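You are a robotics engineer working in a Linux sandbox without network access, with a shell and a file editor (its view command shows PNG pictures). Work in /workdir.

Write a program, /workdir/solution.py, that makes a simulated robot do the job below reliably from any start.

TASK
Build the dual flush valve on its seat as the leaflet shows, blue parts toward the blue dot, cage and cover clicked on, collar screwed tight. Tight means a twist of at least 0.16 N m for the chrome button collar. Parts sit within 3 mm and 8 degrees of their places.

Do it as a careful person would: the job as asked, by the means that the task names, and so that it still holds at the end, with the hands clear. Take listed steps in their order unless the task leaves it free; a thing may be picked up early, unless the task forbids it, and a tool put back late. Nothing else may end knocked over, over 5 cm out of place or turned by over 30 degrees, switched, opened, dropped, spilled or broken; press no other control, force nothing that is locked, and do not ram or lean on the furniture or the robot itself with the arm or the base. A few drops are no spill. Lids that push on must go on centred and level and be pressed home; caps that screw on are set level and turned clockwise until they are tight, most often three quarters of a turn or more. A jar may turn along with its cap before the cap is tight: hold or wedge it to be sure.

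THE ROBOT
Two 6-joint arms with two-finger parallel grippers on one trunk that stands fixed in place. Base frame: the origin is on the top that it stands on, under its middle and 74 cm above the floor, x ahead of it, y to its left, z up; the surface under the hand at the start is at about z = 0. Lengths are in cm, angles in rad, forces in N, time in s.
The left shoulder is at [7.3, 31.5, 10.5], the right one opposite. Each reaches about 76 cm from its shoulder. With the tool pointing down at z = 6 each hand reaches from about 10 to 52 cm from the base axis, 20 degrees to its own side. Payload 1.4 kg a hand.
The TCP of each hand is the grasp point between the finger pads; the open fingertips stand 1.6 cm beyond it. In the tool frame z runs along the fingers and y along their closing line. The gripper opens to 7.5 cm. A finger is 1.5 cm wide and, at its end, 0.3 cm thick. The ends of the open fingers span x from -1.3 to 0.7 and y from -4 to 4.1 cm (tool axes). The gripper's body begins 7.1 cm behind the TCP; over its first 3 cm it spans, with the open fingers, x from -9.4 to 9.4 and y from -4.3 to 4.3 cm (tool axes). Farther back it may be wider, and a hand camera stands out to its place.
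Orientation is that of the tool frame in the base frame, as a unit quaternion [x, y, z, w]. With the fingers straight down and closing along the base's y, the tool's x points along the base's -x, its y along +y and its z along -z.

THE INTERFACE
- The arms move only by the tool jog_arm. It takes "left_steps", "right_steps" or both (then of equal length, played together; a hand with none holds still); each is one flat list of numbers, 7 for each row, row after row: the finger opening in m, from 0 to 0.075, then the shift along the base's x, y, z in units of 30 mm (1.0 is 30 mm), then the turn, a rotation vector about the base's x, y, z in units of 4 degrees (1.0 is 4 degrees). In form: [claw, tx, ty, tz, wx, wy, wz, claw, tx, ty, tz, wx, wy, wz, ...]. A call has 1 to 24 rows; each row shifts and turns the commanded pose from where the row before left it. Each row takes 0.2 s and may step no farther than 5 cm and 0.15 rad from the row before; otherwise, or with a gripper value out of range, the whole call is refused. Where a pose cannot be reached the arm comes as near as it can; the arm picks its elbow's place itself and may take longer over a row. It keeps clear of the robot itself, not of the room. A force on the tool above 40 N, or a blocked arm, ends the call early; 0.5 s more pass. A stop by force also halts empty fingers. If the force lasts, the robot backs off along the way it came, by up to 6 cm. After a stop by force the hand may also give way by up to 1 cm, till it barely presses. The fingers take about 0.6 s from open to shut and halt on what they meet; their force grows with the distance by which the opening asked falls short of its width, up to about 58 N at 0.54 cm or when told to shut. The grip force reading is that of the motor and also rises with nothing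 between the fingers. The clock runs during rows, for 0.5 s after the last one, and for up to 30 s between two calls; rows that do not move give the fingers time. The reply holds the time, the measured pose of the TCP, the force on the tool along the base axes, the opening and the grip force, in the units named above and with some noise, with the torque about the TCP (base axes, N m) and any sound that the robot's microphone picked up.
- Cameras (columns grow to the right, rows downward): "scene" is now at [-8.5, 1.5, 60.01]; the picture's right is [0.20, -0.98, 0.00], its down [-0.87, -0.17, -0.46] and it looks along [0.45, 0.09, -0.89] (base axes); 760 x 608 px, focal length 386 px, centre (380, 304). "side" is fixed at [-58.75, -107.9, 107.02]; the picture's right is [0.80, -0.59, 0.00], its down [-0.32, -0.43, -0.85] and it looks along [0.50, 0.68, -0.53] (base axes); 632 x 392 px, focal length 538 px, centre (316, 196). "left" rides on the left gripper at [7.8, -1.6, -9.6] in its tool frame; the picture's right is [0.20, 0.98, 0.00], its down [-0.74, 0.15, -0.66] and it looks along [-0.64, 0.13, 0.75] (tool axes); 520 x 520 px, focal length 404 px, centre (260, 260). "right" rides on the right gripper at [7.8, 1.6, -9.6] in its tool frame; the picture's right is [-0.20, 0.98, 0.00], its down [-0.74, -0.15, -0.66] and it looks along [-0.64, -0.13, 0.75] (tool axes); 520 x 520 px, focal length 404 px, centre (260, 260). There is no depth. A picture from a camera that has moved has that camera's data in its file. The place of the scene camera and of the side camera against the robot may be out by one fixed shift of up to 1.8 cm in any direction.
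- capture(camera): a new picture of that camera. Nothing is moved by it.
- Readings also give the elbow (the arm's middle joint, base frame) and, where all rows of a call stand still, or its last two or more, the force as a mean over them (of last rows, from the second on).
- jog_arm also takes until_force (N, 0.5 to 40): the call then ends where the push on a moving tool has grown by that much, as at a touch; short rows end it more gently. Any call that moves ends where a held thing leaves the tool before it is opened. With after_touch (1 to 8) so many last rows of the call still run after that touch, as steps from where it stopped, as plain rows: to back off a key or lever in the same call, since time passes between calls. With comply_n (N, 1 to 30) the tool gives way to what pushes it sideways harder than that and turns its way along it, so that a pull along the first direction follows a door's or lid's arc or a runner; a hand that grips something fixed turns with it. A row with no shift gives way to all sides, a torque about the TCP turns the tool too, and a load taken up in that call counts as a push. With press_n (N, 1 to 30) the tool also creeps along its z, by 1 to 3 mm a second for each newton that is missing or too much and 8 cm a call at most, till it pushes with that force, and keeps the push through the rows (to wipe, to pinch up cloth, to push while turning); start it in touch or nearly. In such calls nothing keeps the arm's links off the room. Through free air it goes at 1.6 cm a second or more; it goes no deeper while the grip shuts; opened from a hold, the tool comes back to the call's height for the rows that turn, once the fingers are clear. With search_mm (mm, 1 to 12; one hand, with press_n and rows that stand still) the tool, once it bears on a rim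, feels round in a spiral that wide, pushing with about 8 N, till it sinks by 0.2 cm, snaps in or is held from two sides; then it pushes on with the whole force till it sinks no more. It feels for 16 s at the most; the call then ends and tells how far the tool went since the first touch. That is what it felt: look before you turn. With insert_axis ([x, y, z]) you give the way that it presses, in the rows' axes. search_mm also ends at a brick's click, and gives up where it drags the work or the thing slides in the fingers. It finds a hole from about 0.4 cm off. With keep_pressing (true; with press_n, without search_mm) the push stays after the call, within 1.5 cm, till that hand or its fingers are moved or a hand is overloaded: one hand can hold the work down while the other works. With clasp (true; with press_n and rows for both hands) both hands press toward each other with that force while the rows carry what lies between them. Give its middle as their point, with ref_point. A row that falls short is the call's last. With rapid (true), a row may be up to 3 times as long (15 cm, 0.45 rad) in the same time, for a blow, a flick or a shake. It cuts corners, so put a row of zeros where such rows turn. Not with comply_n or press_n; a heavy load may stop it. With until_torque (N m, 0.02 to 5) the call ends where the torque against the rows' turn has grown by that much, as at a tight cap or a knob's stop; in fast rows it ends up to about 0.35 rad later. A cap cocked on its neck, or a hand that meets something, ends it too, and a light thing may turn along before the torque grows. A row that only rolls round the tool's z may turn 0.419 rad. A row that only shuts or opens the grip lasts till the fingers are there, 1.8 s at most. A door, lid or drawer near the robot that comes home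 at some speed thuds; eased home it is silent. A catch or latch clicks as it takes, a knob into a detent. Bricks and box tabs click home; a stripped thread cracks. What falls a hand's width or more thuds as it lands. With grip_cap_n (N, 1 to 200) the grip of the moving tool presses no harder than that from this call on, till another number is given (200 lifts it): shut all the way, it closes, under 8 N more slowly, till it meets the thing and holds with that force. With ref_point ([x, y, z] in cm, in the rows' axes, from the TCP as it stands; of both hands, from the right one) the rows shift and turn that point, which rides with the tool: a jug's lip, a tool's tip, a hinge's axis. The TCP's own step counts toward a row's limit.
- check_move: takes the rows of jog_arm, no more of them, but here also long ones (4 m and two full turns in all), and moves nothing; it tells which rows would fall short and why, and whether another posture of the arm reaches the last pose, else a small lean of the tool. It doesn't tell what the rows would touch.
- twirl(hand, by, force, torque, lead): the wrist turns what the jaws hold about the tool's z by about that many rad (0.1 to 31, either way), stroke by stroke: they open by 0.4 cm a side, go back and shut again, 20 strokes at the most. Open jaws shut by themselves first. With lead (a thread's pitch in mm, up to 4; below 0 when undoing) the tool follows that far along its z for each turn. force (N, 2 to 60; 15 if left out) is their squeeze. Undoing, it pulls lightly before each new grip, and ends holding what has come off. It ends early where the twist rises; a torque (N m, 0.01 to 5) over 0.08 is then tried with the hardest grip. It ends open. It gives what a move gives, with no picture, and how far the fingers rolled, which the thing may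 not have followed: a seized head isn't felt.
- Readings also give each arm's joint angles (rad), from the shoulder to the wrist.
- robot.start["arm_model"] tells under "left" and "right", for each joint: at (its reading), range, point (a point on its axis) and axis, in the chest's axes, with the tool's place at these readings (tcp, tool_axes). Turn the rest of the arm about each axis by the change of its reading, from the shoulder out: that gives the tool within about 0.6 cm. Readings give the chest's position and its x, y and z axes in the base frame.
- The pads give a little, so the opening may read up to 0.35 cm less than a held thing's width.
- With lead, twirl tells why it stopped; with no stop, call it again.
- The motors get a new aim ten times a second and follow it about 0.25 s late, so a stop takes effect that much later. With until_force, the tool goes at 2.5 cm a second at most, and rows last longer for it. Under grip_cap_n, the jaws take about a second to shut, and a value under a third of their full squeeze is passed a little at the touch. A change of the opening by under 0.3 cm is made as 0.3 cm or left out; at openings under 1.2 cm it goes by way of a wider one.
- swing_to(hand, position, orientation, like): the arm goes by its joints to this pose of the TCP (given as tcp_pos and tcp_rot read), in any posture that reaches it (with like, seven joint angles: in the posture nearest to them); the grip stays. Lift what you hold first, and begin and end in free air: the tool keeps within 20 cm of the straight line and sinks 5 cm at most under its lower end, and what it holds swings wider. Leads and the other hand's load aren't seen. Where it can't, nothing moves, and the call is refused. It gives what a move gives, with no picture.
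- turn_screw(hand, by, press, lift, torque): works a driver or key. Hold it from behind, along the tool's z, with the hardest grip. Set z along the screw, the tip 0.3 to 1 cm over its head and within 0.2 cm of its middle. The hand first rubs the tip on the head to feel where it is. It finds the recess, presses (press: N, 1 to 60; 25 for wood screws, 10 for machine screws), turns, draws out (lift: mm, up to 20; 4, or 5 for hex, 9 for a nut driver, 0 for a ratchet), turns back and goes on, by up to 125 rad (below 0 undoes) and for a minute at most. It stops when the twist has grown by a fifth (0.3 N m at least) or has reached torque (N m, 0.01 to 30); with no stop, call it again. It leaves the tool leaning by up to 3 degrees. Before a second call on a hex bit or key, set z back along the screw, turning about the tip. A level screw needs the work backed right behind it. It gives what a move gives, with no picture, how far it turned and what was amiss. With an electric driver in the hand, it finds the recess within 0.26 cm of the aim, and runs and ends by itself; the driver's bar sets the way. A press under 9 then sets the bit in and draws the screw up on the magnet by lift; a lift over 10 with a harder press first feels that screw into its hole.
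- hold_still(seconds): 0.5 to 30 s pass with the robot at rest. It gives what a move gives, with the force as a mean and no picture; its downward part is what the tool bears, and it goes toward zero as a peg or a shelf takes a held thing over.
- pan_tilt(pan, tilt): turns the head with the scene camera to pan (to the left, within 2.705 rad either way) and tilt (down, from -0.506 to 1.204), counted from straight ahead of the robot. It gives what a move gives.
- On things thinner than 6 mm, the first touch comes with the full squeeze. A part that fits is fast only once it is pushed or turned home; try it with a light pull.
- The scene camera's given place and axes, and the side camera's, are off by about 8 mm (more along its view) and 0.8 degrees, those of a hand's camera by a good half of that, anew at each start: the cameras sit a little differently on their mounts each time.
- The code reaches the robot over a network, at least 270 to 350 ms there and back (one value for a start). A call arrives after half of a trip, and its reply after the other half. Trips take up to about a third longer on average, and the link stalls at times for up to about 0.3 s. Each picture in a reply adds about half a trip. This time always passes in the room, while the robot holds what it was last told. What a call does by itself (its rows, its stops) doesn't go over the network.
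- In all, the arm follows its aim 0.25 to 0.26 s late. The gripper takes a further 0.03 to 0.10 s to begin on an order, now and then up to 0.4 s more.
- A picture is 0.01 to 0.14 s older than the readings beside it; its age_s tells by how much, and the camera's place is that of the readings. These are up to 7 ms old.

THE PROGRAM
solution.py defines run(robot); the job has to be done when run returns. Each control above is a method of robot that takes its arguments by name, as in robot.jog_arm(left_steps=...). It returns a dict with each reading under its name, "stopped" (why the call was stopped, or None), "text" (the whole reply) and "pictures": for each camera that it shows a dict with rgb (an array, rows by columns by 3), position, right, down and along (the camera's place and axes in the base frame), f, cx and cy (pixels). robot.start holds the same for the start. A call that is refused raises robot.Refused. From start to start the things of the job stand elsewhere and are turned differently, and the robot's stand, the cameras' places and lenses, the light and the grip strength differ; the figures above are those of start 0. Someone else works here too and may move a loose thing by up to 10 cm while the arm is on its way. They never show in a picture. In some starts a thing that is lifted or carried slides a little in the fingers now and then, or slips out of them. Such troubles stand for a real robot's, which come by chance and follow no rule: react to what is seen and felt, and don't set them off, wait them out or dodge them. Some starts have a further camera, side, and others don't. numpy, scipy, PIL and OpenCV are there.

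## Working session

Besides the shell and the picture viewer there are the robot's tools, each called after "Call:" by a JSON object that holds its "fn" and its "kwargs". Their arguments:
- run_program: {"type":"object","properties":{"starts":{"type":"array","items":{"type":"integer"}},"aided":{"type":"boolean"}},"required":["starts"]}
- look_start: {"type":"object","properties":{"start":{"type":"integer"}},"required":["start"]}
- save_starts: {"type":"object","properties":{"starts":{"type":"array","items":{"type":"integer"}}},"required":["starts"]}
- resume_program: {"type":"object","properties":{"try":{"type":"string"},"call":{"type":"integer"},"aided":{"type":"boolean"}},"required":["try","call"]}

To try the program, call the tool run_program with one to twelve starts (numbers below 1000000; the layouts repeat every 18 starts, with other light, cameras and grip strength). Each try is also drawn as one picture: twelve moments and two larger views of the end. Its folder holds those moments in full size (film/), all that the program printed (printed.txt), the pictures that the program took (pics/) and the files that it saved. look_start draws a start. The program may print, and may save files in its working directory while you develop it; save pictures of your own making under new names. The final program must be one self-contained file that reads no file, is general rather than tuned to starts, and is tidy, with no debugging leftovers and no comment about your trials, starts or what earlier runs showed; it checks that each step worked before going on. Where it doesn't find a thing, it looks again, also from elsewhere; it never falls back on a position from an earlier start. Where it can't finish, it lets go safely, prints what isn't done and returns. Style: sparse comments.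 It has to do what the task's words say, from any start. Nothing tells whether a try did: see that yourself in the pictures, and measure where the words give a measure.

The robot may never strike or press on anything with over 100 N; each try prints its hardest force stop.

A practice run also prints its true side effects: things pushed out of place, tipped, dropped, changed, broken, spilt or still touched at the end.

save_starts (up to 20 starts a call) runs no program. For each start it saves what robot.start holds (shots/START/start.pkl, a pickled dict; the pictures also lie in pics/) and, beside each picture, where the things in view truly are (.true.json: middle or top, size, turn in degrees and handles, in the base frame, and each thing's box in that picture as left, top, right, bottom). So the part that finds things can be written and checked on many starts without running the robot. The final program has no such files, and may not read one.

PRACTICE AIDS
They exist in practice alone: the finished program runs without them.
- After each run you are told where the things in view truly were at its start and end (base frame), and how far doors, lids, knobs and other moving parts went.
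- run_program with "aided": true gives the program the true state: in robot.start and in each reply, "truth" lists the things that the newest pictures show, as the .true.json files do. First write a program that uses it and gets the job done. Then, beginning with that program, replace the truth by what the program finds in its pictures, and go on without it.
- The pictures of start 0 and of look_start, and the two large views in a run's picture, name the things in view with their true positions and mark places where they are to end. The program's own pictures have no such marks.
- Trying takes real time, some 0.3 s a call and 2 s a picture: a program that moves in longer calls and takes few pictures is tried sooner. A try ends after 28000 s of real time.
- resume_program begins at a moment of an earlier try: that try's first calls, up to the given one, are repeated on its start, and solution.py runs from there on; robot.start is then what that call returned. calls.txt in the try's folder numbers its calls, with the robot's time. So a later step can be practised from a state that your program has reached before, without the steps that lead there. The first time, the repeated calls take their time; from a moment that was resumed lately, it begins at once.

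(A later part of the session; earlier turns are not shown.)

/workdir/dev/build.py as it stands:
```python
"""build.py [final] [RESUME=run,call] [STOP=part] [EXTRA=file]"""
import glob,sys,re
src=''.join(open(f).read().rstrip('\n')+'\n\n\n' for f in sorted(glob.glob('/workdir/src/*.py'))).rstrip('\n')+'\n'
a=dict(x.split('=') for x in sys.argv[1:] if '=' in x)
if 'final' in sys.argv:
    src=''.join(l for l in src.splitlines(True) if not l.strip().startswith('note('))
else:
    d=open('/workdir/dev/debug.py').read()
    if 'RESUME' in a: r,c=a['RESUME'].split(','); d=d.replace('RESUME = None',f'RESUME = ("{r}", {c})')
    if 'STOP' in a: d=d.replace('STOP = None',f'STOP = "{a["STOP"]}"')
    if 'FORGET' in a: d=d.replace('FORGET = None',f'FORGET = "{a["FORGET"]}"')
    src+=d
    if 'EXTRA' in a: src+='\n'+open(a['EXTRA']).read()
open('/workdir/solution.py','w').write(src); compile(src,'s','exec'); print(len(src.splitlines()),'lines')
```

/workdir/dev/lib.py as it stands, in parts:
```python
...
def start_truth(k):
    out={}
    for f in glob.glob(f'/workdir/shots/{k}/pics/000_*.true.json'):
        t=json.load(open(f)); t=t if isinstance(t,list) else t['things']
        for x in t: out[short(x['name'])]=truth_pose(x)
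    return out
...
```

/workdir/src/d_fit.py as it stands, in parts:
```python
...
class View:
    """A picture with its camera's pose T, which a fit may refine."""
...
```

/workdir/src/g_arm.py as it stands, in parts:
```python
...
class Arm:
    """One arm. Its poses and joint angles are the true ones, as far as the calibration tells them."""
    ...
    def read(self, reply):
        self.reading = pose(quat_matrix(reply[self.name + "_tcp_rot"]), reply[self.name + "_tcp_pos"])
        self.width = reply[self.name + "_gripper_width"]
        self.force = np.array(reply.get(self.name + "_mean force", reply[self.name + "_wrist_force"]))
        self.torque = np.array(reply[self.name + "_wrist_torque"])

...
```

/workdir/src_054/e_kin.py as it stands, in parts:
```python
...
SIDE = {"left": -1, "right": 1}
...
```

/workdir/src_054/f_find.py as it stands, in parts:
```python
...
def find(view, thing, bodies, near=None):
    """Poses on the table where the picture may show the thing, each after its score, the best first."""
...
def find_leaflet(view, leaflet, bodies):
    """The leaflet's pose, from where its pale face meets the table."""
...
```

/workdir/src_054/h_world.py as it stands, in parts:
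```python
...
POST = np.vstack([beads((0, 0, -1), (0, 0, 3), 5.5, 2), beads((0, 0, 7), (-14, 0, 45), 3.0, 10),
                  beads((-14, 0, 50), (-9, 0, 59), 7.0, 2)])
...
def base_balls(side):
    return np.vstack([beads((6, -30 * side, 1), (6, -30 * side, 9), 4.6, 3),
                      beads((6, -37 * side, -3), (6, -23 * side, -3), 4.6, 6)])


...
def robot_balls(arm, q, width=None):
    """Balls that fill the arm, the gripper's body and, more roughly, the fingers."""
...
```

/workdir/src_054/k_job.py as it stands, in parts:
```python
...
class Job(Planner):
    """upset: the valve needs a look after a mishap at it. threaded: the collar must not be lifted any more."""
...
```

```bash
cd /workdir; cat > dev/t56.py <<'EOF'
exec(open('/workdir/dev/replay.py').read())
class R:
    class Refused(Exception): pass
rows=[]
ks=range(5000+int(sys.argv[1]),5100,2)
job=None
for k in ks:
    r=R(); r.start=pickle.load(open(f'/workdir/shots/{k}/start.pkl','rb'))
    if job is None: job=Job(r)
    view=View(r.start['pictures']['scene']); tr=start_truth(k)
    arms=[Arm(r,n) for n in SIDE]
    view.balls=np.vstack([POST[:-5]]+[np.vstack([robot_balls(a,a.q),base_balls(a.side)]) for a in arms]); view.balls[:,3]+=0.8
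    s,T=find_leaflet(view,job.leaflet,[]); job.leaflet.T=T
    le=(T[:2,3]-tr['leaflet'][:2,3]) if 'leaflet' in tr else np.zeros(2)*np.nan
    f=find(view,job.seat,[job.leaflet])
    g=view.rgb.astype(np.float32).mean(2); noise=np.median(np.abs(g-cv2.medianBlur(view.rgb,3).astype(np.float32).mean(2)))
    out=f"{k} L{k%18} bias {view.bias.round(2)} noise {noise:.1f} leaf {s:.2f} {le.round(1)} seat {f[0][0] if f else 0:.2f}"
    if f: out+=f" {f[0][1][:2,3].round(1)}"
    print(out,flush=True)
EOF
(python3 dev/t56.py 0 > /tmp/a.txt & python3 dev/t56.py 1 > /tmp/b.txt; wait); cat /tmp/a.txt /tmp/b.txt | sed 's/  */ /g' | sort -k2,2 > /tmp/c.txt; cat /tmp/c.txt
```

```text
5004 L0 bias [-0.06 0.01 4.3 ] noise 1.0 leaf 0.78 [nan nan] seat 0.53 [27.2 15.6]
5022 L0 bias [-0.05 0.01 4.57] noise 0.7 leaf 0.75 [nan nan] seat 0.51 [28.6 17.4]
5040 L0 bias [-0.06 -0.01 4.53] noise 0.3 leaf 0.77 [nan nan] seat 0.59 [30.3 16.3]
5058 L0 bias [-0.06 0.03 4.65] noise 0.3 leaf 0.88 [nan nan] seat 0.48 [28.8 19. ]
5076 L0 bias [0.02 0.04 4.39] noise 1.0 leaf 0.85 [nan nan] seat 0.54 [29. 16.5]
5094 L0 bias [-0.07 -0.02 4.68] noise 0.7 leaf 0.80 [nan nan] seat 0.52 [28.4 18.3]
5005 L1 bias [-0.07 -0. 4.54] noise 1.0 leaf 0.57 [-0.8 -2.2] seat 0.51 [ 32.6 -10.3]
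5023 L1 bias [-0.02 0.07 4.74] noise 0.3 leaf 0.67 [-0.1 -3.3] seat 0.48 [ 32.7 -10.9]
5041 L1 bias [-0.04 0.02 4.8 ] noise 1.0 leaf 0.62 [ 1.5 -0.3] seat 0.43 [33.9 -9. ]
5059 L1 bias [-0.06 -0.02 4.37] noise 0.7 leaf 0.80 [ 1.8 -0. ] seat 0.57 [35. -8.2]
5077 L1 bias [-0.02 0.01 4.48] noise 0.3 leaf 0.48 [-0.9 0.3] seat 0.54 [32.3 -7.5]
5095 L1 bias [-0.09 -0.06 4.59] noise 0.3 leaf 0.78 [ 2.4 -0.8] seat 0.59 [35.1 -9.4]
5014 L10 bias [-0.08 -0.01 4.3 ] noise 0.7 leaf 0.76 [ 0.9 -0.1] seat 0.54 [33.5 1.5]
5032 L10 bias [-0.13 -0.06 4.62] noise 0.7 leaf 0.77 [ 1.7 -1.5] seat 0.54 [35. 0.6]
5050 L10 bias [-0.1 -0.06 4.54] noise 1.0 leaf 0.71 [ 1.4 -1. ] seat 0.48 [34.5 0.2]
5068 L10 bias [-0.06 -0.02 4.53] noise 0.3 leaf 0.63 [3.1 0.8] seat 0.50 [35.4 3.6]
5086 L10 bias [-0.02 0.01 4.44] noise 0.3 leaf 0.85 [ 1.2 -0.2] seat 0.54 [33.5 1.2]
5015 L11 bias [-0.04 -0.01 4.28] noise 0.7 leaf 0.79 [nan nan] seat 0.49 [ 32.5 -26.9]
5033 L11 bias [-0.1 -0.03 4.34] noise 1.0 leaf 0.86 [nan nan] seat 0.58 [ 30.8 -28.1]
5051 L11 bias [-0.04 0.02 4.51] noise 0.3 leaf 0.92 [nan nan] seat 0.52 [ 34.9 -29.8]
5069 L11 bias [-0.06 -0.02 4.74] noise 1.0 leaf 0.81 [nan nan] seat 0.44 [ 35.7 -29.5]
5087 L11 bias [-0.07 0.01 4.04] noise 1.0 leaf 0.83 [nan nan] seat 0.53 [ 33.8 -29.7]
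5016 L12 bias [-0.02 0.01 4.41] noise 0.7 leaf 0.69 [ 1.9 -1.3] seat 0.52 [34. 1.5]
5034 L12 bias [-0.13 -0.08 5. ] noise 0.7 leaf 0.77 [0.2 0.2] seat 0.39 [33. 2.2]
5052 L12 bias [-0.08 -0.03 4.5 ] noise 0.7 leaf 0.64 [1.2 0.7] seat 0.51 [34.2 2.4]
5070 L12 bias [-0.13 -0.05 4.61] noise 0.3 leaf 0.84 [1.1 0.9] seat 0.53 [34.5 2.4]
5088 L12 bias [-0.11 -0.04 4.4 ] noise 0.7 leaf 0.66 [-0.4 -1. ] seat 0.45 [32.5 1. ]
5017 L13 bias [-0.05 -0.02 4.54] noise 1.0 leaf 0.66 [1.4 0.4] seat 0.57 [34.2 2.1]
5035 L13 bias [-0.11 -0.07 4.4 ] noise 0.3 leaf 0.57 [-0.1 0.8] seat 0.50 [33. 2.3]
5053 L13 bias [-0.05 -0.04 4.64] noise 0.7 leaf 0.87 [-1.6 -1.4] seat 0.60 [32. 0.3]
5071 L13 bias [-0.01 0.01 4.64] noise 1.0 leaf 0.70 [0.7 0.2] seat 0.48 [33.3 1.7]
5089 L13 bias [-0.08 -0.02 4.68] noise 0.7 leaf 0.63 [ 1.3 -2.2] seat 0.58 [34. 0.3]
5000 L14 bias [-0.09 -0.05 4.59] noise 0.3 leaf 0.75 [-0.4 -0.6] seat 0.60 [33.3 11.2]
5018 L14 bias [-0.06 -0.02 4.59] noise 1.0 leaf 0.74 [ 0.8 -0.6] seat 0.58 [33.6 11.1]
5036 L14 bias [0.01 0.06 4.46] noise 1.0 leaf 0.75 [0.6 0.3] seat 0.61 [33. 12.1]
5054 L14 bias [-0.06 -0.02 4.52] noise 0.7 leaf 0.69 [0.6 0.1] seat 0.51 [32.8 11.9]
5072 L14 bias [-0.06 -0.01 4.47] noise 0.7 leaf 0.39 [1.2 1.1] seat 0.60 [33.9 13. ]
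5090 L14 bias [-0.03 -0.02 4.32] noise 1.0 leaf 0.68 [-1.9 -0.3] seat 0.57 [31.9 11.3]
5001 L15 bias [-0.06 -0.01 4.63] noise 0.7 leaf 0.73 [-1.8 0.2] seat 0.55 [26.5 7.3]
5019 L15 bias [-0.04 -0.05 4.65] noise 1.0 leaf 0.85 [0.3 0.7] seat 0.58 [28.6 7.1]
5037 L15 bias [-0.02 -0. 4.47] noise 0.3 leaf 0.86 [1.7 0.7] seat 0.60 [29.1 8. ]
5055 L15 bias [-0.1 -0.05 4.56] noise 0.7 leaf 0.53 [-1.4 -0.4] seat 0.57 [27.1 6.3]
5073 L15 bias [-0.1 -0. 4.62] noise 0.7 leaf 0.78 [-0.7 0.4] seat 0.61 [27.9 6.8]
5091 L15 bias [-0.11 -0.04 4.56] noise 0.3 leaf 0.79 [0.5 0. ] seat 0.54 [27.9 7.5]
5002 L16 bias [-0.07 -0.05 4.38] noise 0.3 leaf 0.83 [-0.1 -1.2] seat 0.58 [32.8 -9.7]
5020 L16 bias [-0.08 -0.03 4.59] noise 0.3 leaf 0.86 [ 0.4 -0.5] seat 0.49 [32.8 -8.9]
5038 L16 bias [-0.04 0.01 4.65] noise 0.7 leaf 0.79 [0.3 1.1] seat 0.52 [33.2 -7.2]
5056 L16 bias [-0.02 -0. 4.59] noise 0.7 leaf 0.87 [ 0.6 -0.3] seat 0.46 [34.1 -8.6]
5074 L16 bias [-0.07 -0.03 4.43] noise 0.3 leaf 0.78 [ 2.9 -1.3] seat 0.50 [34.9 -8.7]
5092 L16 bias [-0.03 -0.01 4.62] noise 0.7 leaf 0.75 [0.2 1. ] seat 0.52 [33.4 -7.5]
5003 L17 bias [0.02 0.04 4.65] noise 1.0 leaf 0.71 [ 2.2 -0.6] seat 0.54 [34.3 21.6]
5021 L17 bias [-0.05 0.05 4.54] noise 0.7 leaf 0.79 [-0.5 -1. ] seat 0.53 [32.9 20.9]
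5039 L17 bias [-0.02 0.01 4.4 ] noise 1.0 leaf 0.77 [-0.8 -1.2] seat 0.54 [32.1 21.1]
5057 L17 bias [-0.06 -0.02 4.62] noise 0.3 leaf 0.76 [0.8 0.2] seat 0.61 [34.1 21.8]
5075 L17 bias [-0.01 -0. 4.6 ] noise 0.7 leaf 0.68 [ 0.9 -0.9] seat 0.56 [34.6 20.7]
5093 L17 bias [-0.06 -0.02 4.53] noise 0.7 leaf 0.80 [ 2.4 -1.5] seat 0.63 [35.2 20.8]
5006 L2 bias [-0.09 -0.05 4.54] noise 0.3 leaf 0.55 [-0.3 -0. ] seat 0.47 [32.9 -3.1]
5024 L2 bias [-0.08 -0.02 4.52] noise 0.3 leaf 0.80 [-1.1 1. ] seat 0.56 [32.1 -2.7]
5042 L2 bias [-0.03 -0.01 4.49] noise 1.0 leaf 0.77 [1. 3.5] seat 0.53 [33.5 -0.8]
5060 L2 bias [-0.09 -0. 4.67] noise 0.3 leaf 0.78 [2.7 1.3] seat 0.52 [35.2 -2.3]
5078 L2 bias [-0.06 -0.02 4.53] noise 0.7 leaf 0.62 [ 2.1 -0.2] seat 0.55 [34.5 -3.5]
5096 L2 bias [-0.05 0.02 4.55] noise 0.3 leaf 0.81 [0.8 2.3] seat 0.49 [33.1 -1.9]
5007 L3 bias [-0.01 0.01 4.63] noise 1.0 leaf 0.78 [ 3.5 -0.5] seat 0.56 [35.9 -9. ]
5025 L3 bias [-0.14 -0.1 4.69] noise 0.7 leaf 0.74 [-0.3 0.5] seat 0.51 [32.5 -8. ]
5043 L3 bias [-0.09 -0.04 4.64] noise 1.0 leaf 0.80 [ 1.3 -0.3] seat 0.52 [33.6 -9.2]
5061 L3 bias [-0.06 -0.03 4.73] noise 0.7 leaf 0.80 [-0.2 1.4] seat 0.56 [32.3 -7.5]
5079 L3 bias [-0.1 -0.03 4.49] noise 0.7 leaf 0.76 [ 2.3 -1.6] seat 0.50 [33.5 -8.8]
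5097 L3 bias [-0.13 -0.08 4.4 ] noise 0.7 leaf 0.68 [-0.7 0.3] seat 0.52 [32.5 -8.3]
5008 L4 bias [-0.1 -0.06 4.6 ] noise 1.0 leaf 0.64 [2.4 0.6] seat 0.63 [29.4 8.3]
5026 L4 bias [-0.1 -0.07 4.45] noise 0.3 leaf 0.74 [ 1.2 -0.1] seat 0.52 [28.5 7.3]
5044 L4 bias [-0.13 -0.06 4.73] noise 0.3 leaf 0.61 [-1.2 0.5] seat 0.40 [27.6 6.5]
5062 L4 bias [-0.06 0.03 4.76] noise 1.0 leaf 0.85 [1.8 1.2] seat 0.48 [28.9 9. ]
5080 L4 bias [-0.04 -0.01 4.35] noise 1.0 leaf 0.86 [-0.8 -0.2] seat 0.48 [27.5 6.7]
5098 L4 bias [-0.07 -0.04 4.42] noise 1.0 leaf 0.65 [-0.7 -1. ] seat 0.42 [27.8 5.9]
5009 L5 bias [-0.11 -0.01 4.65] noise 1.0 leaf 0.87 [1.3 1. ] seat 0.58 [28.3 8.2]
5027 L5 bias [-0.11 -0.06 4.63] noise 1.0 leaf 0.47 [ 0.6 -0.8] seat 0.50 [27.8 6.7]
5045 L5 bias [-0.06 0.02 4.72] noise 0.7 leaf 0.84 [-0.7 -0.9] seat 0.54 [27.8 5.9]
5063 L5 bias [-0.13 -0.08 4.55] noise 0.7 leaf 0.51 [1.9 1.4] seat 0.55 [29.7 8. ]
5081 L5 bias [-0.06 -0.04 4.73] noise 1.0 leaf 0.77 [2.3 0.2] seat 0.53 [29.5 7.9]
5099 L5 bias [-0.1 -0.05 4.38] noise 0.7 leaf 0.58 [-0.6 0.1] seat 0.47 [27.9 6.8]
5010 L6 bias [-0.07 -0.03 4.47] noise 0.3 leaf 0.66 [nan nan] seat 0.51 [32.2 21. ]
5028 L6 bias [-0.03 -0.02 4.31] noise 1.0 leaf 0.75 [nan nan] seat 0.49 [34.3 20.4]
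5046 L6 bias [-0.06 0.01 4.59] noise 0.3 leaf 0.82 [nan nan] seat 0.48 [31. 21.4]
5064 L6 bias [-0.12 -0.06 4.44] noise 1.0 leaf 0.90 [nan nan] seat 0.59 [34.5 20.7]
5082 L6 bias [0.02 0.08 4.55] noise 0.3 leaf 0.88 [nan nan] seat 0.50 [33.6 22.5]
5011 L7 bias [-0.12 -0.06 4.55] noise 0.3 leaf 0.74 [-2.2 -0.8] seat 0.53 [31.3 1.2]
5029 L7 bias [-0.12 -0.07 4.47] noise 0.7 leaf 0.74 [ 0.6 -1.8] seat 0.47 [33.7 -0.2]
5047 L7 bias [-0.05 -0. 4.52] noise 0.3 leaf 0.88 [2.4 1. ] seat 0.59 [35. 3.3]
5065 L7 bias [-0.06 0.01 4.43] noise 1.0 leaf 0.63 [-2. 2.] seat 0.41 [31.5 3.1]
5083 L7 bias [-0.08 -0.03 4.6 ] noise 0.7 leaf 0.67 [ 2. -2.2] seat 0.53 [34.6 0. ]
5012 L8 bias [-0.07 0. 4.84] noise 0.7 leaf 0.78 [-1.1 0.7] seat 0.49 [33. 12.1]
5030 L8 bias [-0.06 -0.03 4.65] noise 0.7 leaf 0.62 [2.5 1.5] seat 0.58 [34.9 13.6]
5048 L8 bias [-0.02 0.01 4.54] noise 0.3 leaf 0.89 [-0.4 1. ] seat 0.51 [32.4 13.1]
5066 L8 bias [-0.08 0. 4.48] noise 0.3 leaf 0.60 [-0.2 -3.3] seat 0.52 [32.9 8.6]
5084 L8 bias [-0.1 -0.06 4.65] noise 0.7 leaf 0.61 [-1. 0.6] seat 0.55 [32.5 12.3]
5013 L9 bias [-0.08 -0.02 4.5 ] noise 0.3 leaf 0.85 [1.5 0.4] seat 0.55 [33.8 -8.3]
5031 L9 bias [-0.08 -0.01 4.44] noise 0.7 leaf 0.90 [-1.5 1.2] seat 0.59 [31.8 -7.2]
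5049 L9 bias [-0.05 0.05 4.49] noise 0.7 leaf 0.85 [-0.6 1.2] seat 0.57 [32.8 -6.9]
5067 L9 bias [-0.06 -0.07 4.54] noise 0.3 leaf 0.65 [-0.8 0.9] seat 0.51 [32.4 -7.2]
5085 L9 bias [-0.07 -0.02 4.65] noise 0.7 leaf 0.69 [-3.3 0.5] seat 0.42 [30.6 -6.9]
```

```bash
cd /workdir; cat > dev/t57.py <<'EOF'
exec(open('/workdir/dev/replay.py').read())
rows=[]
for k in range(5000,5100):
    st=pickle.load(open(f'/workdir/shots/{k}/start.pkl','rb')); row=[k]
    for cam in ('left','right'):
        v=View(st['pictures'][cam]); g=v.rgb.astype(np.float32).mean(2)
        hp=g-cv2.GaussianBlur(g,(0,0),1.5); noise=np.median(np.abs(hp))*1.48
        gr=np.hypot(*np.gradient(cv2.GaussianBlur(g,(0,0),0.5))); gr2=np.hypot(*np.gradient(cv2.GaussianBlur(g,(0,0),2)))
        m=gr2>np.percentile(gr2,99); sharp=np.percentile(gr[m],90)/np.percentile(gr2[m],90)
        row+=[*v.bias,noise,sharp,(v.rgb.min(2)>250).mean()]
    rows.append(row)
R=np.array(rows)
for j,n in enumerate(['c0','c1','light','noise','sharp','sat']):
    a=np.r_[R[:,1+j],R[:,7+j]]; ids=[f"{int(k)}{c}" for c in 'lr' for k in R[:,0]]; o=np.argsort(a)
    print(n,'low',[(ids[i],round(float(a[i]),2)) for i in o[:4]],'med %.2f'%np.median(a),'high',[(ids[i],round(float(a[i]),2)) for i in o[-4:]])
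EOF
python3 dev/t57.py; python3 dev/build.py
```

```text
c0 low [('5040l', -0.31), ('5022l', -0.3), ('5076l', -0.24), ('5058l', -0.23)] med -0.06 high [('5099r', 0.02), ('5016l', 0.03), ('5056r', 0.03), ('5020r', 0.08)]
c1 low [('5022l', -0.2), ('5040l', -0.19), ('5076l', -0.15), ('5051r', -0.11)] med -0.01 high [('5096r', 0.06), ('5049r', 0.06), ('5058r', 0.07), ('5039r', 0.08)]
light low [('5076l', 3.7), ('5040l', 3.99), ('5022l', 4.1), ('5087l', 4.15)] med 4.50 high [('5065l', 4.75), ('5012r', 4.81), ('5082l', 4.81), ('5041l', 4.87)]
noise low [('5059l', 0.6), ('5062r', 0.62), ('5074l', 0.62), ('5087l', 0.64)] med 1.24 high [('5065r', 2.32), ('5052r', 2.39), ('5029l', 2.41), ('5085r', 2.42)]
sharp low [('5008r', 1.72), ('5094l', 1.75), ('5053r', 1.76), ('5056l', 1.77)] med 2.40 high [('5029l', 3.1), ('5054l', 3.11), ('5088r', 3.12), ('5072r', 3.12)]
sat low [('5000l', 0.0), ('5001l', 0.0), ('5002l', 0.0), ('5003l', 0.0)] med 0.00 high [('5070r', 0.03), ('5061r', 0.04), ('5012l', 0.05), ('5015r', 0.05)]
2826 lines
```

Call:
{"fn": "run_program", "kwargs": {"starts": [5034,5087,5012,5041,5065,5085,5029,5008,5020,5082,5066,5094]}}

```text
start 5034: the program ran to its end; ended at 1523 s after 580 calls; force stops 0; side effects: none; picture: runs/060_start5034/film.png
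truly, at the start (base frame, cm): red valve washer middle [43.3, 23.5, 0.5], turned 72.0 degrees; grey lift tube middle [32.9, 22.4, 3.9], turned 112.0 degrees; blue float middle [45.5, 9.0, 2.1], turned -3.0 degrees; green float middle [27.7, -7.8, 1.3], turned 147.0 degrees; blue push rod middle [27.3, -19.6, 2.5], turned -90.0 degrees; blue dotted button middle [19.3, 5.0, 1.1], turned 83.0 degrees; green push rod middle [27.3, -23.8, 2.5], turned -90.0 degrees; green dotted button middle [15.9, -15.1, 1.1], turned -106.0 degrees; valve cage middle [39.8, -19.8, 3.1], turned 142.0 degrees; grey valve cover middle [38.9, 34.7, 1.2], turned 127.0 degrees; chrome button collar middle [20.0, -3.6, 1.7], turned 56.0 degrees; valve leaflet middle [62.5, 7.1, 13.3], turned -96.0 degrees
truly, at the end (base frame, cm): red valve washer middle [33.4, 1.8, 2.9], turned 36.0 degrees; grey lift tube middle [33.4, 1.8, 6.7], turned 83.0 degrees; blue float middle [33.3, 6.8, 7.5], turned -174.0 degrees; green float middle [33.3, -3.2, 6.7], turned 163.0 degrees; blue dotted button middle [33.3, 2.8, 15.8], turned 89.0 degrees; green push rod middle [33.3, 0.8, 14.0], turned -12.0 degrees; green dotted button middle [33.3, 0.8, 15.8], turned -90.0 degrees; valve cage middle [33.3, 1.8, 7.6], turned -90.0 degrees; grey valve cover middle [33.3, 1.8, 12.4], turned 90.0 degrees; chrome button collar middle [33.3, 1.8, 13.8], turned 55.0 degrees
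Trying again: the left arm stopped short (the washer slipped out)
Trying again: the left arm stopped short (the blue float slipped out)
The valve is built.

start 5087: the program ran to its end; ended at 1359 s after 549 calls; force stops 0; side effects: none; picture: runs/060_start5087/film.png
truly, at the start (base frame, cm): red valve washer middle [17.1, -21.6, 0.5], turned 47.0 degrees; grey lift tube middle [39.5, -2.9, 3.9], turned -136.0 degrees; blue float middle [41.7, 5.8, 2.1], turned 84.0 degrees; green float middle [36.7, -61.5, 1.3], turned -98.0 degrees; blue push rod middle [27.3, -49.6, 2.5], turned -90.0 degrees; blue dotted button middle [22.8, -11.5, 1.1], turned 138.0 degrees; green push rod middle [27.3, -53.8, 2.5], turned -90.0 degrees; green dotted button middle [43.0, -55.6, 1.1], turned 78.0 degrees; valve cage middle [13.0, -47.5, 3.1], turned -44.0 degrees; grey valve cover middle [12.5, -3.4, 1.2], turned 61.0 degrees; chrome button collar middle [37.1, -42.0, 1.7], turned -17.0 degrees
truly, at the end (base frame, cm): red valve washer middle [33.3, -28.2, 2.9], turned 49.0 degrees; grey lift tube middle [33.4, -28.2, 6.7], turned -166.0 degrees; blue float middle [33.3, -23.2, 7.5], turned 116.0 degrees; green float middle [33.4, -33.2, 6.7], turned -129.0 degrees; blue dotted button middle [33.3, -27.1, 15.8], turned 88.0 degrees; green dotted button middle [33.2, -29.1, 15.8], turned -93.0 degrees; valve cage middle [33.3, -28.2, 7.6], turned -90.0 degrees; grey valve cover middle [33.3, -28.2, 12.4], turned -90.0 degrees; chrome button collar middle [33.3, -28.2, 13.8], turned -1.0 degrees
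The valve is built.

start 5012: the program ran to its end; ended at 1448 s after 569 calls; force stops 0; side effects: none; picture: runs/060_start5012/film.png
truly, at the start (base frame, cm): red valve washer middle [20.6, 13.1, 0.5], turned -35.0 degrees; grey lift tube middle [39.8, 38.2, 3.9], turned -156.0 degrees; blue float middle [13.0, 49.7, 2.1], turned 101.0 degrees; green float middle [22.6, 3.4, 1.3], turned -87.0 degrees; blue dotted button middle [37.8, 46.9, 1.1], turned -41.0 degrees; green dotted button middle [52.3, -16.3, 1.1], turned 88.0 degrees; valve cage middle [34.3, -10.7, 3.1], turned -104.0 degrees; grey valve cover middle [21.1, 32.2, 1.2], turned 14.0 degrees; chrome button collar middle [36.8, -25.2, 1.7], turned 139.0 degrees; valve leaflet middle [54.7, 10.2, 13.3], turned -85.0 degrees
truly, at the end (base frame, cm): red valve washer middle [33.3, 11.8, 2.9], turned -17.0 degrees; grey lift tube middle [33.3, 11.9, 6.7], turned 165.0 degrees; blue float middle [33.3, 16.8, 7.5], turned -53.0 degrees; green float middle [33.3, 6.8, 6.7], turned -100.0 degrees; blue dotted button middle [33.3, 13.0, 15.8], turned 88.0 degrees; green dotted button middle [33.3, 10.8, 15.8], turned -96.0 degrees; valve cage middle [33.3, 11.8, 7.6], turned -90.0 degrees; grey valve cover middle [33.3, 11.8, 12.4], turned -90.0 degrees; chrome button collar middle [33.3, 11.8, 13.8], turned 169.0 degrees
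The valve is built.

start 5041: the program ran to its end; ended at 1350 s after 549 calls; force stops 0; side effects: none; picture: runs/060_start5041/film.png
truly, at the start (base frame, cm): red valve washer middle [45.7, 23.4, 0.5], turned -30.0 degrees; grey lift tube middle [42.9, -26.7, 3.9], turned -148.0 degrees; blue float middle [30.4, 11.9, 2.1], turned -68.0 degrees; green float middle [16.8, -14.5, 1.3], turned -180.0 degrees; blue dotted button middle [31.3, 26.8, 1.1], turned 15.0 degrees; green dotted button middle [37.3, -44.9, 1.1], turned 162.0 degrees; valve cage middle [18.5, -47.2, 3.1], turned -4.0 degrees; grey valve cover middle [22.4, -2.0, 1.2], turned -92.0 degrees; chrome button collar middle [27.2, -22.2, 1.7], turned 109.0 degrees; valve leaflet middle [63.3, -16.0, 13.3], turned -92.0 degrees
truly, at the end (base frame, cm): red valve washer middle [33.3, -8.2, 2.9], turned -77.0 degrees; grey lift tube middle [33.3, -8.1, 6.7], turned -103.0 degrees; blue float middle [33.3, -3.1, 7.5], turned -55.0 degrees; green float middle [33.3, -13.2, 6.7], turned -112.0 degrees; blue dotted button middle [33.3, -7.2, 15.8], turned 90.0 degrees; green dotted button middle [33.3, -9.2, 15.8], turned -90.0 degrees; valve cage middle [33.3, -8.2, 7.6], turned -90.0 degrees; grey valve cover middle [33.3, -8.2, 12.4], turned -90.0 degrees; chrome button collar middle [33.3, -8.2, 13.8], turned 125.0 degrees
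The valve is built.

start 5065: the program ran to its end; ended at 1317 s after 520 calls; force stops 0; side effects: none; picture: runs/060_start5065/film.png
truly, at the start (base frame, cm): red valve washer middle [24.5, 34.1, 0.5], turned 163.0 degrees; grey lift tube middle [34.7, -13.6, 3.9], turned 76.0 degrees; blue float middle [25.7, 25.2, 2.1], turned -71.0 degrees; green float middle [26.3, 15.7, 1.3], turned 54.0 degrees; blue dotted button middle [14.6, 5.7, 1.1], turned -5.0 degrees; green dotted button middle [17.0, -15.7, 1.1], turned 88.0 degrees; valve cage middle [14.9, -5.0, 3.1], turned -78.0 degrees; grey valve cover middle [47.1, 30.4, 1.2], turned 129.0 degrees; chrome button collar middle [48.5, -31.5, 1.7], turned -122.0 degrees; valve leaflet middle [59.7, -0.4, 13.3], turned -95.0 degrees
truly, at the end (base frame, cm): red valve washer middle [33.3, 1.8, 2.9], turned 106.0 degrees; grey lift tube middle [33.2, 1.8, 6.7], turned 91.0 degrees; blue float middle [33.4, 6.8, 7.5], turned 79.0 degrees; green float middle [33.3, -3.2, 6.7], turned 8.0 degrees; blue dotted button middle [33.3, 2.8, 15.8], turned 90.0 degrees; green dotted button middle [33.3, 0.8, 15.8], turned -90.0 degrees; valve cage middle [33.3, 1.8, 7.6], turned -90.0 degrees; grey valve cover middle [33.3, 1.8, 12.4], turned 90.0 degrees; chrome button collar middle [33.3, 1.8, 13.8], turned -77.0 degrees
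Trying again: the jaws did not close on the blue float
The valve is built.

start 5085: the program ran to its end; ended at 1738 s after 682 calls; force stops 0; side effects: none; picture: runs/060_start5085/film.png
truly, at the start (base frame, cm): red valve washer middle [16.5, 1.4, 0.5], turned -171.0 degrees; grey lift tube middle [21.6, 9.3, 3.9], turned -5.0 degrees; blue float middle [11.0, 17.1, 2.1], turned -142.0 degrees; green float middle [20.2, -37.9, 1.3], turned -73.0 degrees; blue dotted button middle [41.7, 15.5, 1.1], turned 85.0 degrees; green dotted button middle [48.5, -17.0, 1.1], turned 171.0 degrees; valve cage middle [43.3, -31.4, 3.1], turned 3.0 degrees; grey valve cover middle [43.7, 22.0, 1.2], turned 175.0 degrees; chrome button collar middle [16.3, -13.2, 1.7], turned 44.0 degrees; valve leaflet middle [63.2, -5.0, 13.3], turned -86.0 degrees
truly, at the end (base frame, cm): red valve washer middle [33.3, -8.2, 2.9], turned 159.0 degrees; grey lift tube middle [33.3, -8.2, 6.7], turned -48.0 degrees; blue float middle [33.3, -3.2, 7.5], turned 162.0 degrees; green float middle [33.3, -13.2, 6.7], turned 81.0 degrees; blue dotted button middle [33.4, -7.1, 15.8], turned 88.0 degrees; green dotted button middle [33.3, -9.2, 15.8], turned -94.0 degrees; valve cage middle [33.3, -8.2, 7.6], turned -90.0 degrees; grey valve cover middle [33.3, -8.2, 12.4], turned 90.0 degrees; chrome button collar middle [33.3, -8.2, 13.8], turned -16.0 degrees
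Trying again: the right arm stopped short (the cage slipped out)
Trying again: the cover is not where it was seen
Trying again: the right arm stopped short (the green button slipped out)
Trying again: the green button cannot be lined up
While freeing the left hand: the left arm stopped short (out of reach)
The valve is built.

start 5029: the program ran to its end; ended at 1356 s after 552 calls; force stops 0; side effects: none; picture: runs/060_start5029/film.png
truly, at the start (base frame, cm): red valve washer middle [24.5, 34.1, 0.5], turned 163.0 degrees; grey lift tube middle [34.7, -13.6, 3.9], turned 76.0 degrees; blue float middle [25.7, 25.2, 2.1], turned -71.0 degrees; green float middle [26.3, 15.7, 1.3], turned 54.0 degrees; blue push rod middle [27.3, -19.6, 2.5], turned -90.0 degrees; blue dotted button middle [14.6, 5.7, 1.1], turned -5.0 degrees; green push rod middle [27.3, -23.8, 2.5], turned -90.0 degrees; green dotted button middle [17.0, -15.7, 1.1], turned 88.0 degrees; valve cage middle [14.9, -5.0, 3.1], turned -78.0 degrees; grey valve cover middle [47.1, 30.4, 1.2], turned 129.0 degrees; chrome button collar middle [48.5, -31.5, 1.7], turned -122.0 degrees; valve leaflet middle [59.7, -0.4, 13.3], turned -95.0 degrees
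truly, at the end (base frame, cm): red valve washer middle [33.3, 1.8, 2.9], turned 108.0 degrees; grey lift tube middle [33.4, 1.8, 6.7], turned 91.0 degrees; blue float middle [33.3, 6.8, 7.5], turned -142.0 degrees; green float middle [33.3, -3.2, 6.7], turned 8.0 degrees; blue dotted button middle [33.4, 2.9, 15.8], turned 90.0 degrees; green dotted button middle [33.3, 0.8, 15.8], turned -89.0 degrees; valve cage middle [33.3, 1.8, 7.6], turned -90.0 degrees; grey valve cover middle [33.3, 1.8, 12.4], turned 90.0 degrees; chrome button collar middle [33.3, 1.8, 13.8], turned -62.0 degrees
The valve is built.

start 5008: the program ran to its end; ended at 1355 s after 524 calls; force stops 0; side effects: none; picture: runs/060_start5008/film.png
truly, at the start (base frame, cm): red valve washer middle [39.4, 15.2, 0.5], turned 16.0 degrees; grey lift tube middle [29.4, 29.9, 3.9], turned -75.0 degrees; blue float middle [36.9, 40.2, 2.1], turned 165.0 degrees; green float middle [37.9, -1.2, 1.3], turned -19.0 degrees; blue push rod middle [22.3, -14.6, 2.5], turned -90.0 degrees; blue dotted button middle [12.0, 20.7, 1.1], turned 13.0 degrees; green push rod middle [22.3, -18.8, 2.5], turned -90.0 degrees; green dotted button middle [14.7, -9.5, 1.1], turned 165.0 degrees; valve cage middle [33.3, -11.9, 3.1], turned -107.0 degrees; grey valve cover middle [9.9, 11.2, 1.2], turned -170.0 degrees; chrome button collar middle [28.6, -31.1, 1.7], turned 123.0 degrees; valve leaflet middle [56.7, -2.0, 13.3], turned -87.0 degrees
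truly, at the end (base frame, cm): red valve washer middle [28.4, 6.8, 2.9], turned 64.0 degrees; grey lift tube middle [28.4, 6.8, 6.7], turned -111.0 degrees; blue float middle [28.3, 11.8, 7.5], turned 59.0 degrees; green float middle [28.3, 1.8, 6.7], turned -94.0 degrees; blue dotted button middle [28.3, 8.0, 15.8], turned 88.0 degrees; green dotted button middle [28.4, 5.9, 15.8], turned -92.0 degrees; valve cage middle [28.3, 6.8, 7.6], turned -90.0 degrees; grey valve cover middle [28.3, 6.8, 12.4], turned -90.0 degrees; chrome button collar middle [28.3, 6.8, 13.8], turned -146.0 degrees
The valve is built.

start 5020: the program ran to its end; ended at 1847 s after 712 calls; force stops 0; side effects: none; picture: runs/060_start5020/film.png
truly, at the start (base frame, cm): red valve washer middle [11.3, 16.6, 0.5], turned 20.0 degrees; grey lift tube middle [45.0, -5.1, 3.9], turned -177.0 degrees; blue float middle [25.8, 4.6, 2.1], turned -96.0 degrees; green float middle [32.9, -39.5, 1.3], turned -27.0 degrees; blue dotted button middle [21.2, 11.6, 1.1], turned -25.0 degrees; green push rod middle [27.3, -33.8, 2.5], turned -90.0 degrees; green dotted button middle [53.6, -42.8, 1.1], turned 81.0 degrees; valve cage middle [16.2, -14.3, 3.1], turned 44.0 degrees; grey valve cover middle [35.0, 18.6, 1.2], turned 86.0 degrees; chrome button collar middle [51.7, -33.1, 1.7], turned 169.0 degrees; valve leaflet middle [63.9, -4.3, 13.3], turned -96.0 degrees
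truly, at the end (base frame, cm): red valve washer middle [33.3, -8.1, 2.9], turned -3.0 degrees; grey lift tube middle [33.3, -8.1, 6.7], turned -101.0 degrees; blue float middle [33.3, -3.2, 7.5], turned -82.0 degrees; green float middle [33.3, -13.2, 6.7], turned 91.0 degrees; blue dotted button middle [33.2, -7.2, 15.8], turned 90.0 degrees; green dotted button middle [33.3, -9.2, 15.8], turned -90.0 degrees; valve cage middle [33.3, -8.2, 7.6], turned -90.0 degrees; grey valve cover middle [33.3, -8.2, 12.4], turned 90.0 degrees; chrome button collar middle [33.3, -8.2, 13.8], turned 176.0 degrees
Trying again: the right arm stopped short (the lift tube slipped out)
Trying again: the right arm stopped short (the lift tube slipped out)
Trying again: the left hand was held up on its way in
Trying again: the lift tube is not where it was seen
Trying again: the lift tube is not where it was seen
Trying again: the right arm stopped short (the collar slipped out)
The valve is built.

start 5082: the program ran to its end; ended at 1401 s after 551 calls; force stops 0; side effects: none; picture: runs/060_start5082/film.png
truly, at the start (base frame, cm): red valve washer middle [29.0, 48.7, 0.5], turned 17.0 degrees; grey lift tube middle [16.5, 39.5, 3.9], turned 96.0 degrees; blue float middle [16.4, 18.9, 2.1], turned -40.0 degrees; green float middle [15.0, 13.1, 1.3], turned 179.0 degrees; blue push rod middle [27.3, 0.4, 2.5], turned -90.0 degrees; blue dotted button middle [27.1, 42.1, 1.1], turned -93.0 degrees; green push rod middle [27.3, -3.8, 2.5], turned -90.0 degrees; green dotted button middle [10.8, 2.0, 1.1], turned 45.0 degrees; valve cage middle [15.8, -9.4, 3.1], turned 9.0 degrees; grey valve cover middle [48.0, 48.5, 1.2], turned -54.0 degrees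; chrome button collar middle [41.8, -0.8, 1.7], turned 97.0 degrees
truly, at the end (base frame, cm): red valve washer middle [33.3, 21.8, 2.9], turned 47.0 degrees; grey lift tube middle [33.3, 21.8, 6.7], turned -3.0 degrees; blue float middle [33.3, 26.8, 7.5], turned 126.0 degrees; green float middle [33.3, 16.8, 6.7], turned 149.0 degrees; blue dotted button middle [33.3, 22.9, 15.8], turned 87.0 degrees; green dotted button middle [33.1, 20.7, 15.8], turned -96.0 degrees; valve cage middle [33.3, 21.8, 7.6], turned -90.0 degrees; grey valve cover middle [33.3, 21.8, 12.4], turned -90.0 degrees; chrome button collar middle [33.3, 21.8, 13.8], turned 126.0 degrees; grey nozzle strip middle [24.8, -85.9, 0.8], turned -90.0 degrees
Trying again: the jaws did not close on the washer
The valve is built.

start 5066: the program ran to its end; ended at 1392 s after 565 calls; force stops 0; side effects: none; picture: runs/060_start5066/film.png
truly, at the start (base frame, cm): red valve washer middle [20.6, 13.1, 0.5], turned -35.0 degrees; grey lift tube middle [39.8, 38.2, 3.9], turned -156.0 degrees; blue float middle [13.0, 49.7, 2.1], turned 101.0 degrees; green float middle [22.6, 3.4, 1.3], turned -87.0 degrees; blue dotted button middle [37.8, 46.9, 1.1], turned -41.0 degrees; green dotted button middle [52.3, -16.3, 1.1], turned 88.0 degrees; valve cage middle [34.3, -10.7, 3.1], turned -104.0 degrees; grey valve cover middle [21.1, 32.2, 1.2], turned 14.0 degrees; chrome button collar middle [36.8, -25.2, 1.7], turned 139.0 degrees; valve leaflet middle [54.7, 10.2, 13.3], turned -85.0 degrees
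truly, at the end (base frame, cm): red valve washer middle [33.3, 11.8, 2.9], turned -15.0 degrees; grey lift tube middle [33.3, 11.7, 6.7], turned 166.0 degrees; blue float middle [33.3, 16.8, 7.5], turned -52.0 degrees; green float middle [33.3, 6.7, 6.7], turned -101.0 degrees; blue dotted button middle [33.3, 12.8, 15.8], turned 88.0 degrees; green dotted button middle [33.3, 10.8, 15.8], turned -90.0 degrees; valve cage middle [33.3, 11.8, 7.6], turned -90.0 degrees; grey valve cover middle [33.3, 11.8, 12.4], turned -90.0 degrees; chrome button collar middle [33.3, 11.8, 13.8], turned -173.0 degrees
The valve is built.

start 5094: the program ran to its end; ended at 1344 s after 522 calls; force stops 0; side effects: none; picture: runs/060_start5094/film.png
truly, at the start (base frame, cm): red valve washer middle [21.2, 47.9, 0.5], turned -165.0 degrees; grey lift tube middle [39.7, 27.7, 3.9], turned 123.0 degrees; blue float middle [15.9, 6.0, 2.1], turned -40.0 degrees; green float middle [14.7, 19.5, 1.3], turned 11.0 degrees; blue dotted button middle [20.5, 39.5, 1.1], turned 121.0 degrees; green dotted button middle [31.3, -0.9, 1.1], turned 161.0 degrees; valve cage middle [47.7, -20.1, 3.1], turned -129.0 degrees; grey valve cover middle [38.1, 49.5, 1.2], turned -151.0 degrees; chrome button collar middle [3.4, 10.0, 1.7], turned 144.0 degrees
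truly, at the end (base frame, cm): red valve washer middle [28.3, 16.8, 2.9], turned 78.0 degrees; grey lift tube middle [28.3, 16.8, 6.7], turned 94.0 degrees; blue float middle [28.3, 21.8, 7.5], turned -52.0 degrees; green float middle [28.3, 11.8, 6.7], turned -61.0 degrees; blue dotted button middle [28.3, 17.8, 15.8], turned 87.0 degrees; green dotted button middle [28.1, 15.7, 15.8], turned -95.0 degrees; valve cage middle [28.3, 16.8, 7.6], turned -90.0 degrees; grey valve cover middle [28.3, 16.8, 12.4], turned 90.0 degrees; chrome button collar middle [28.3, 16.8, 13.8], turned -123.0 degrees
The valve is built.
```

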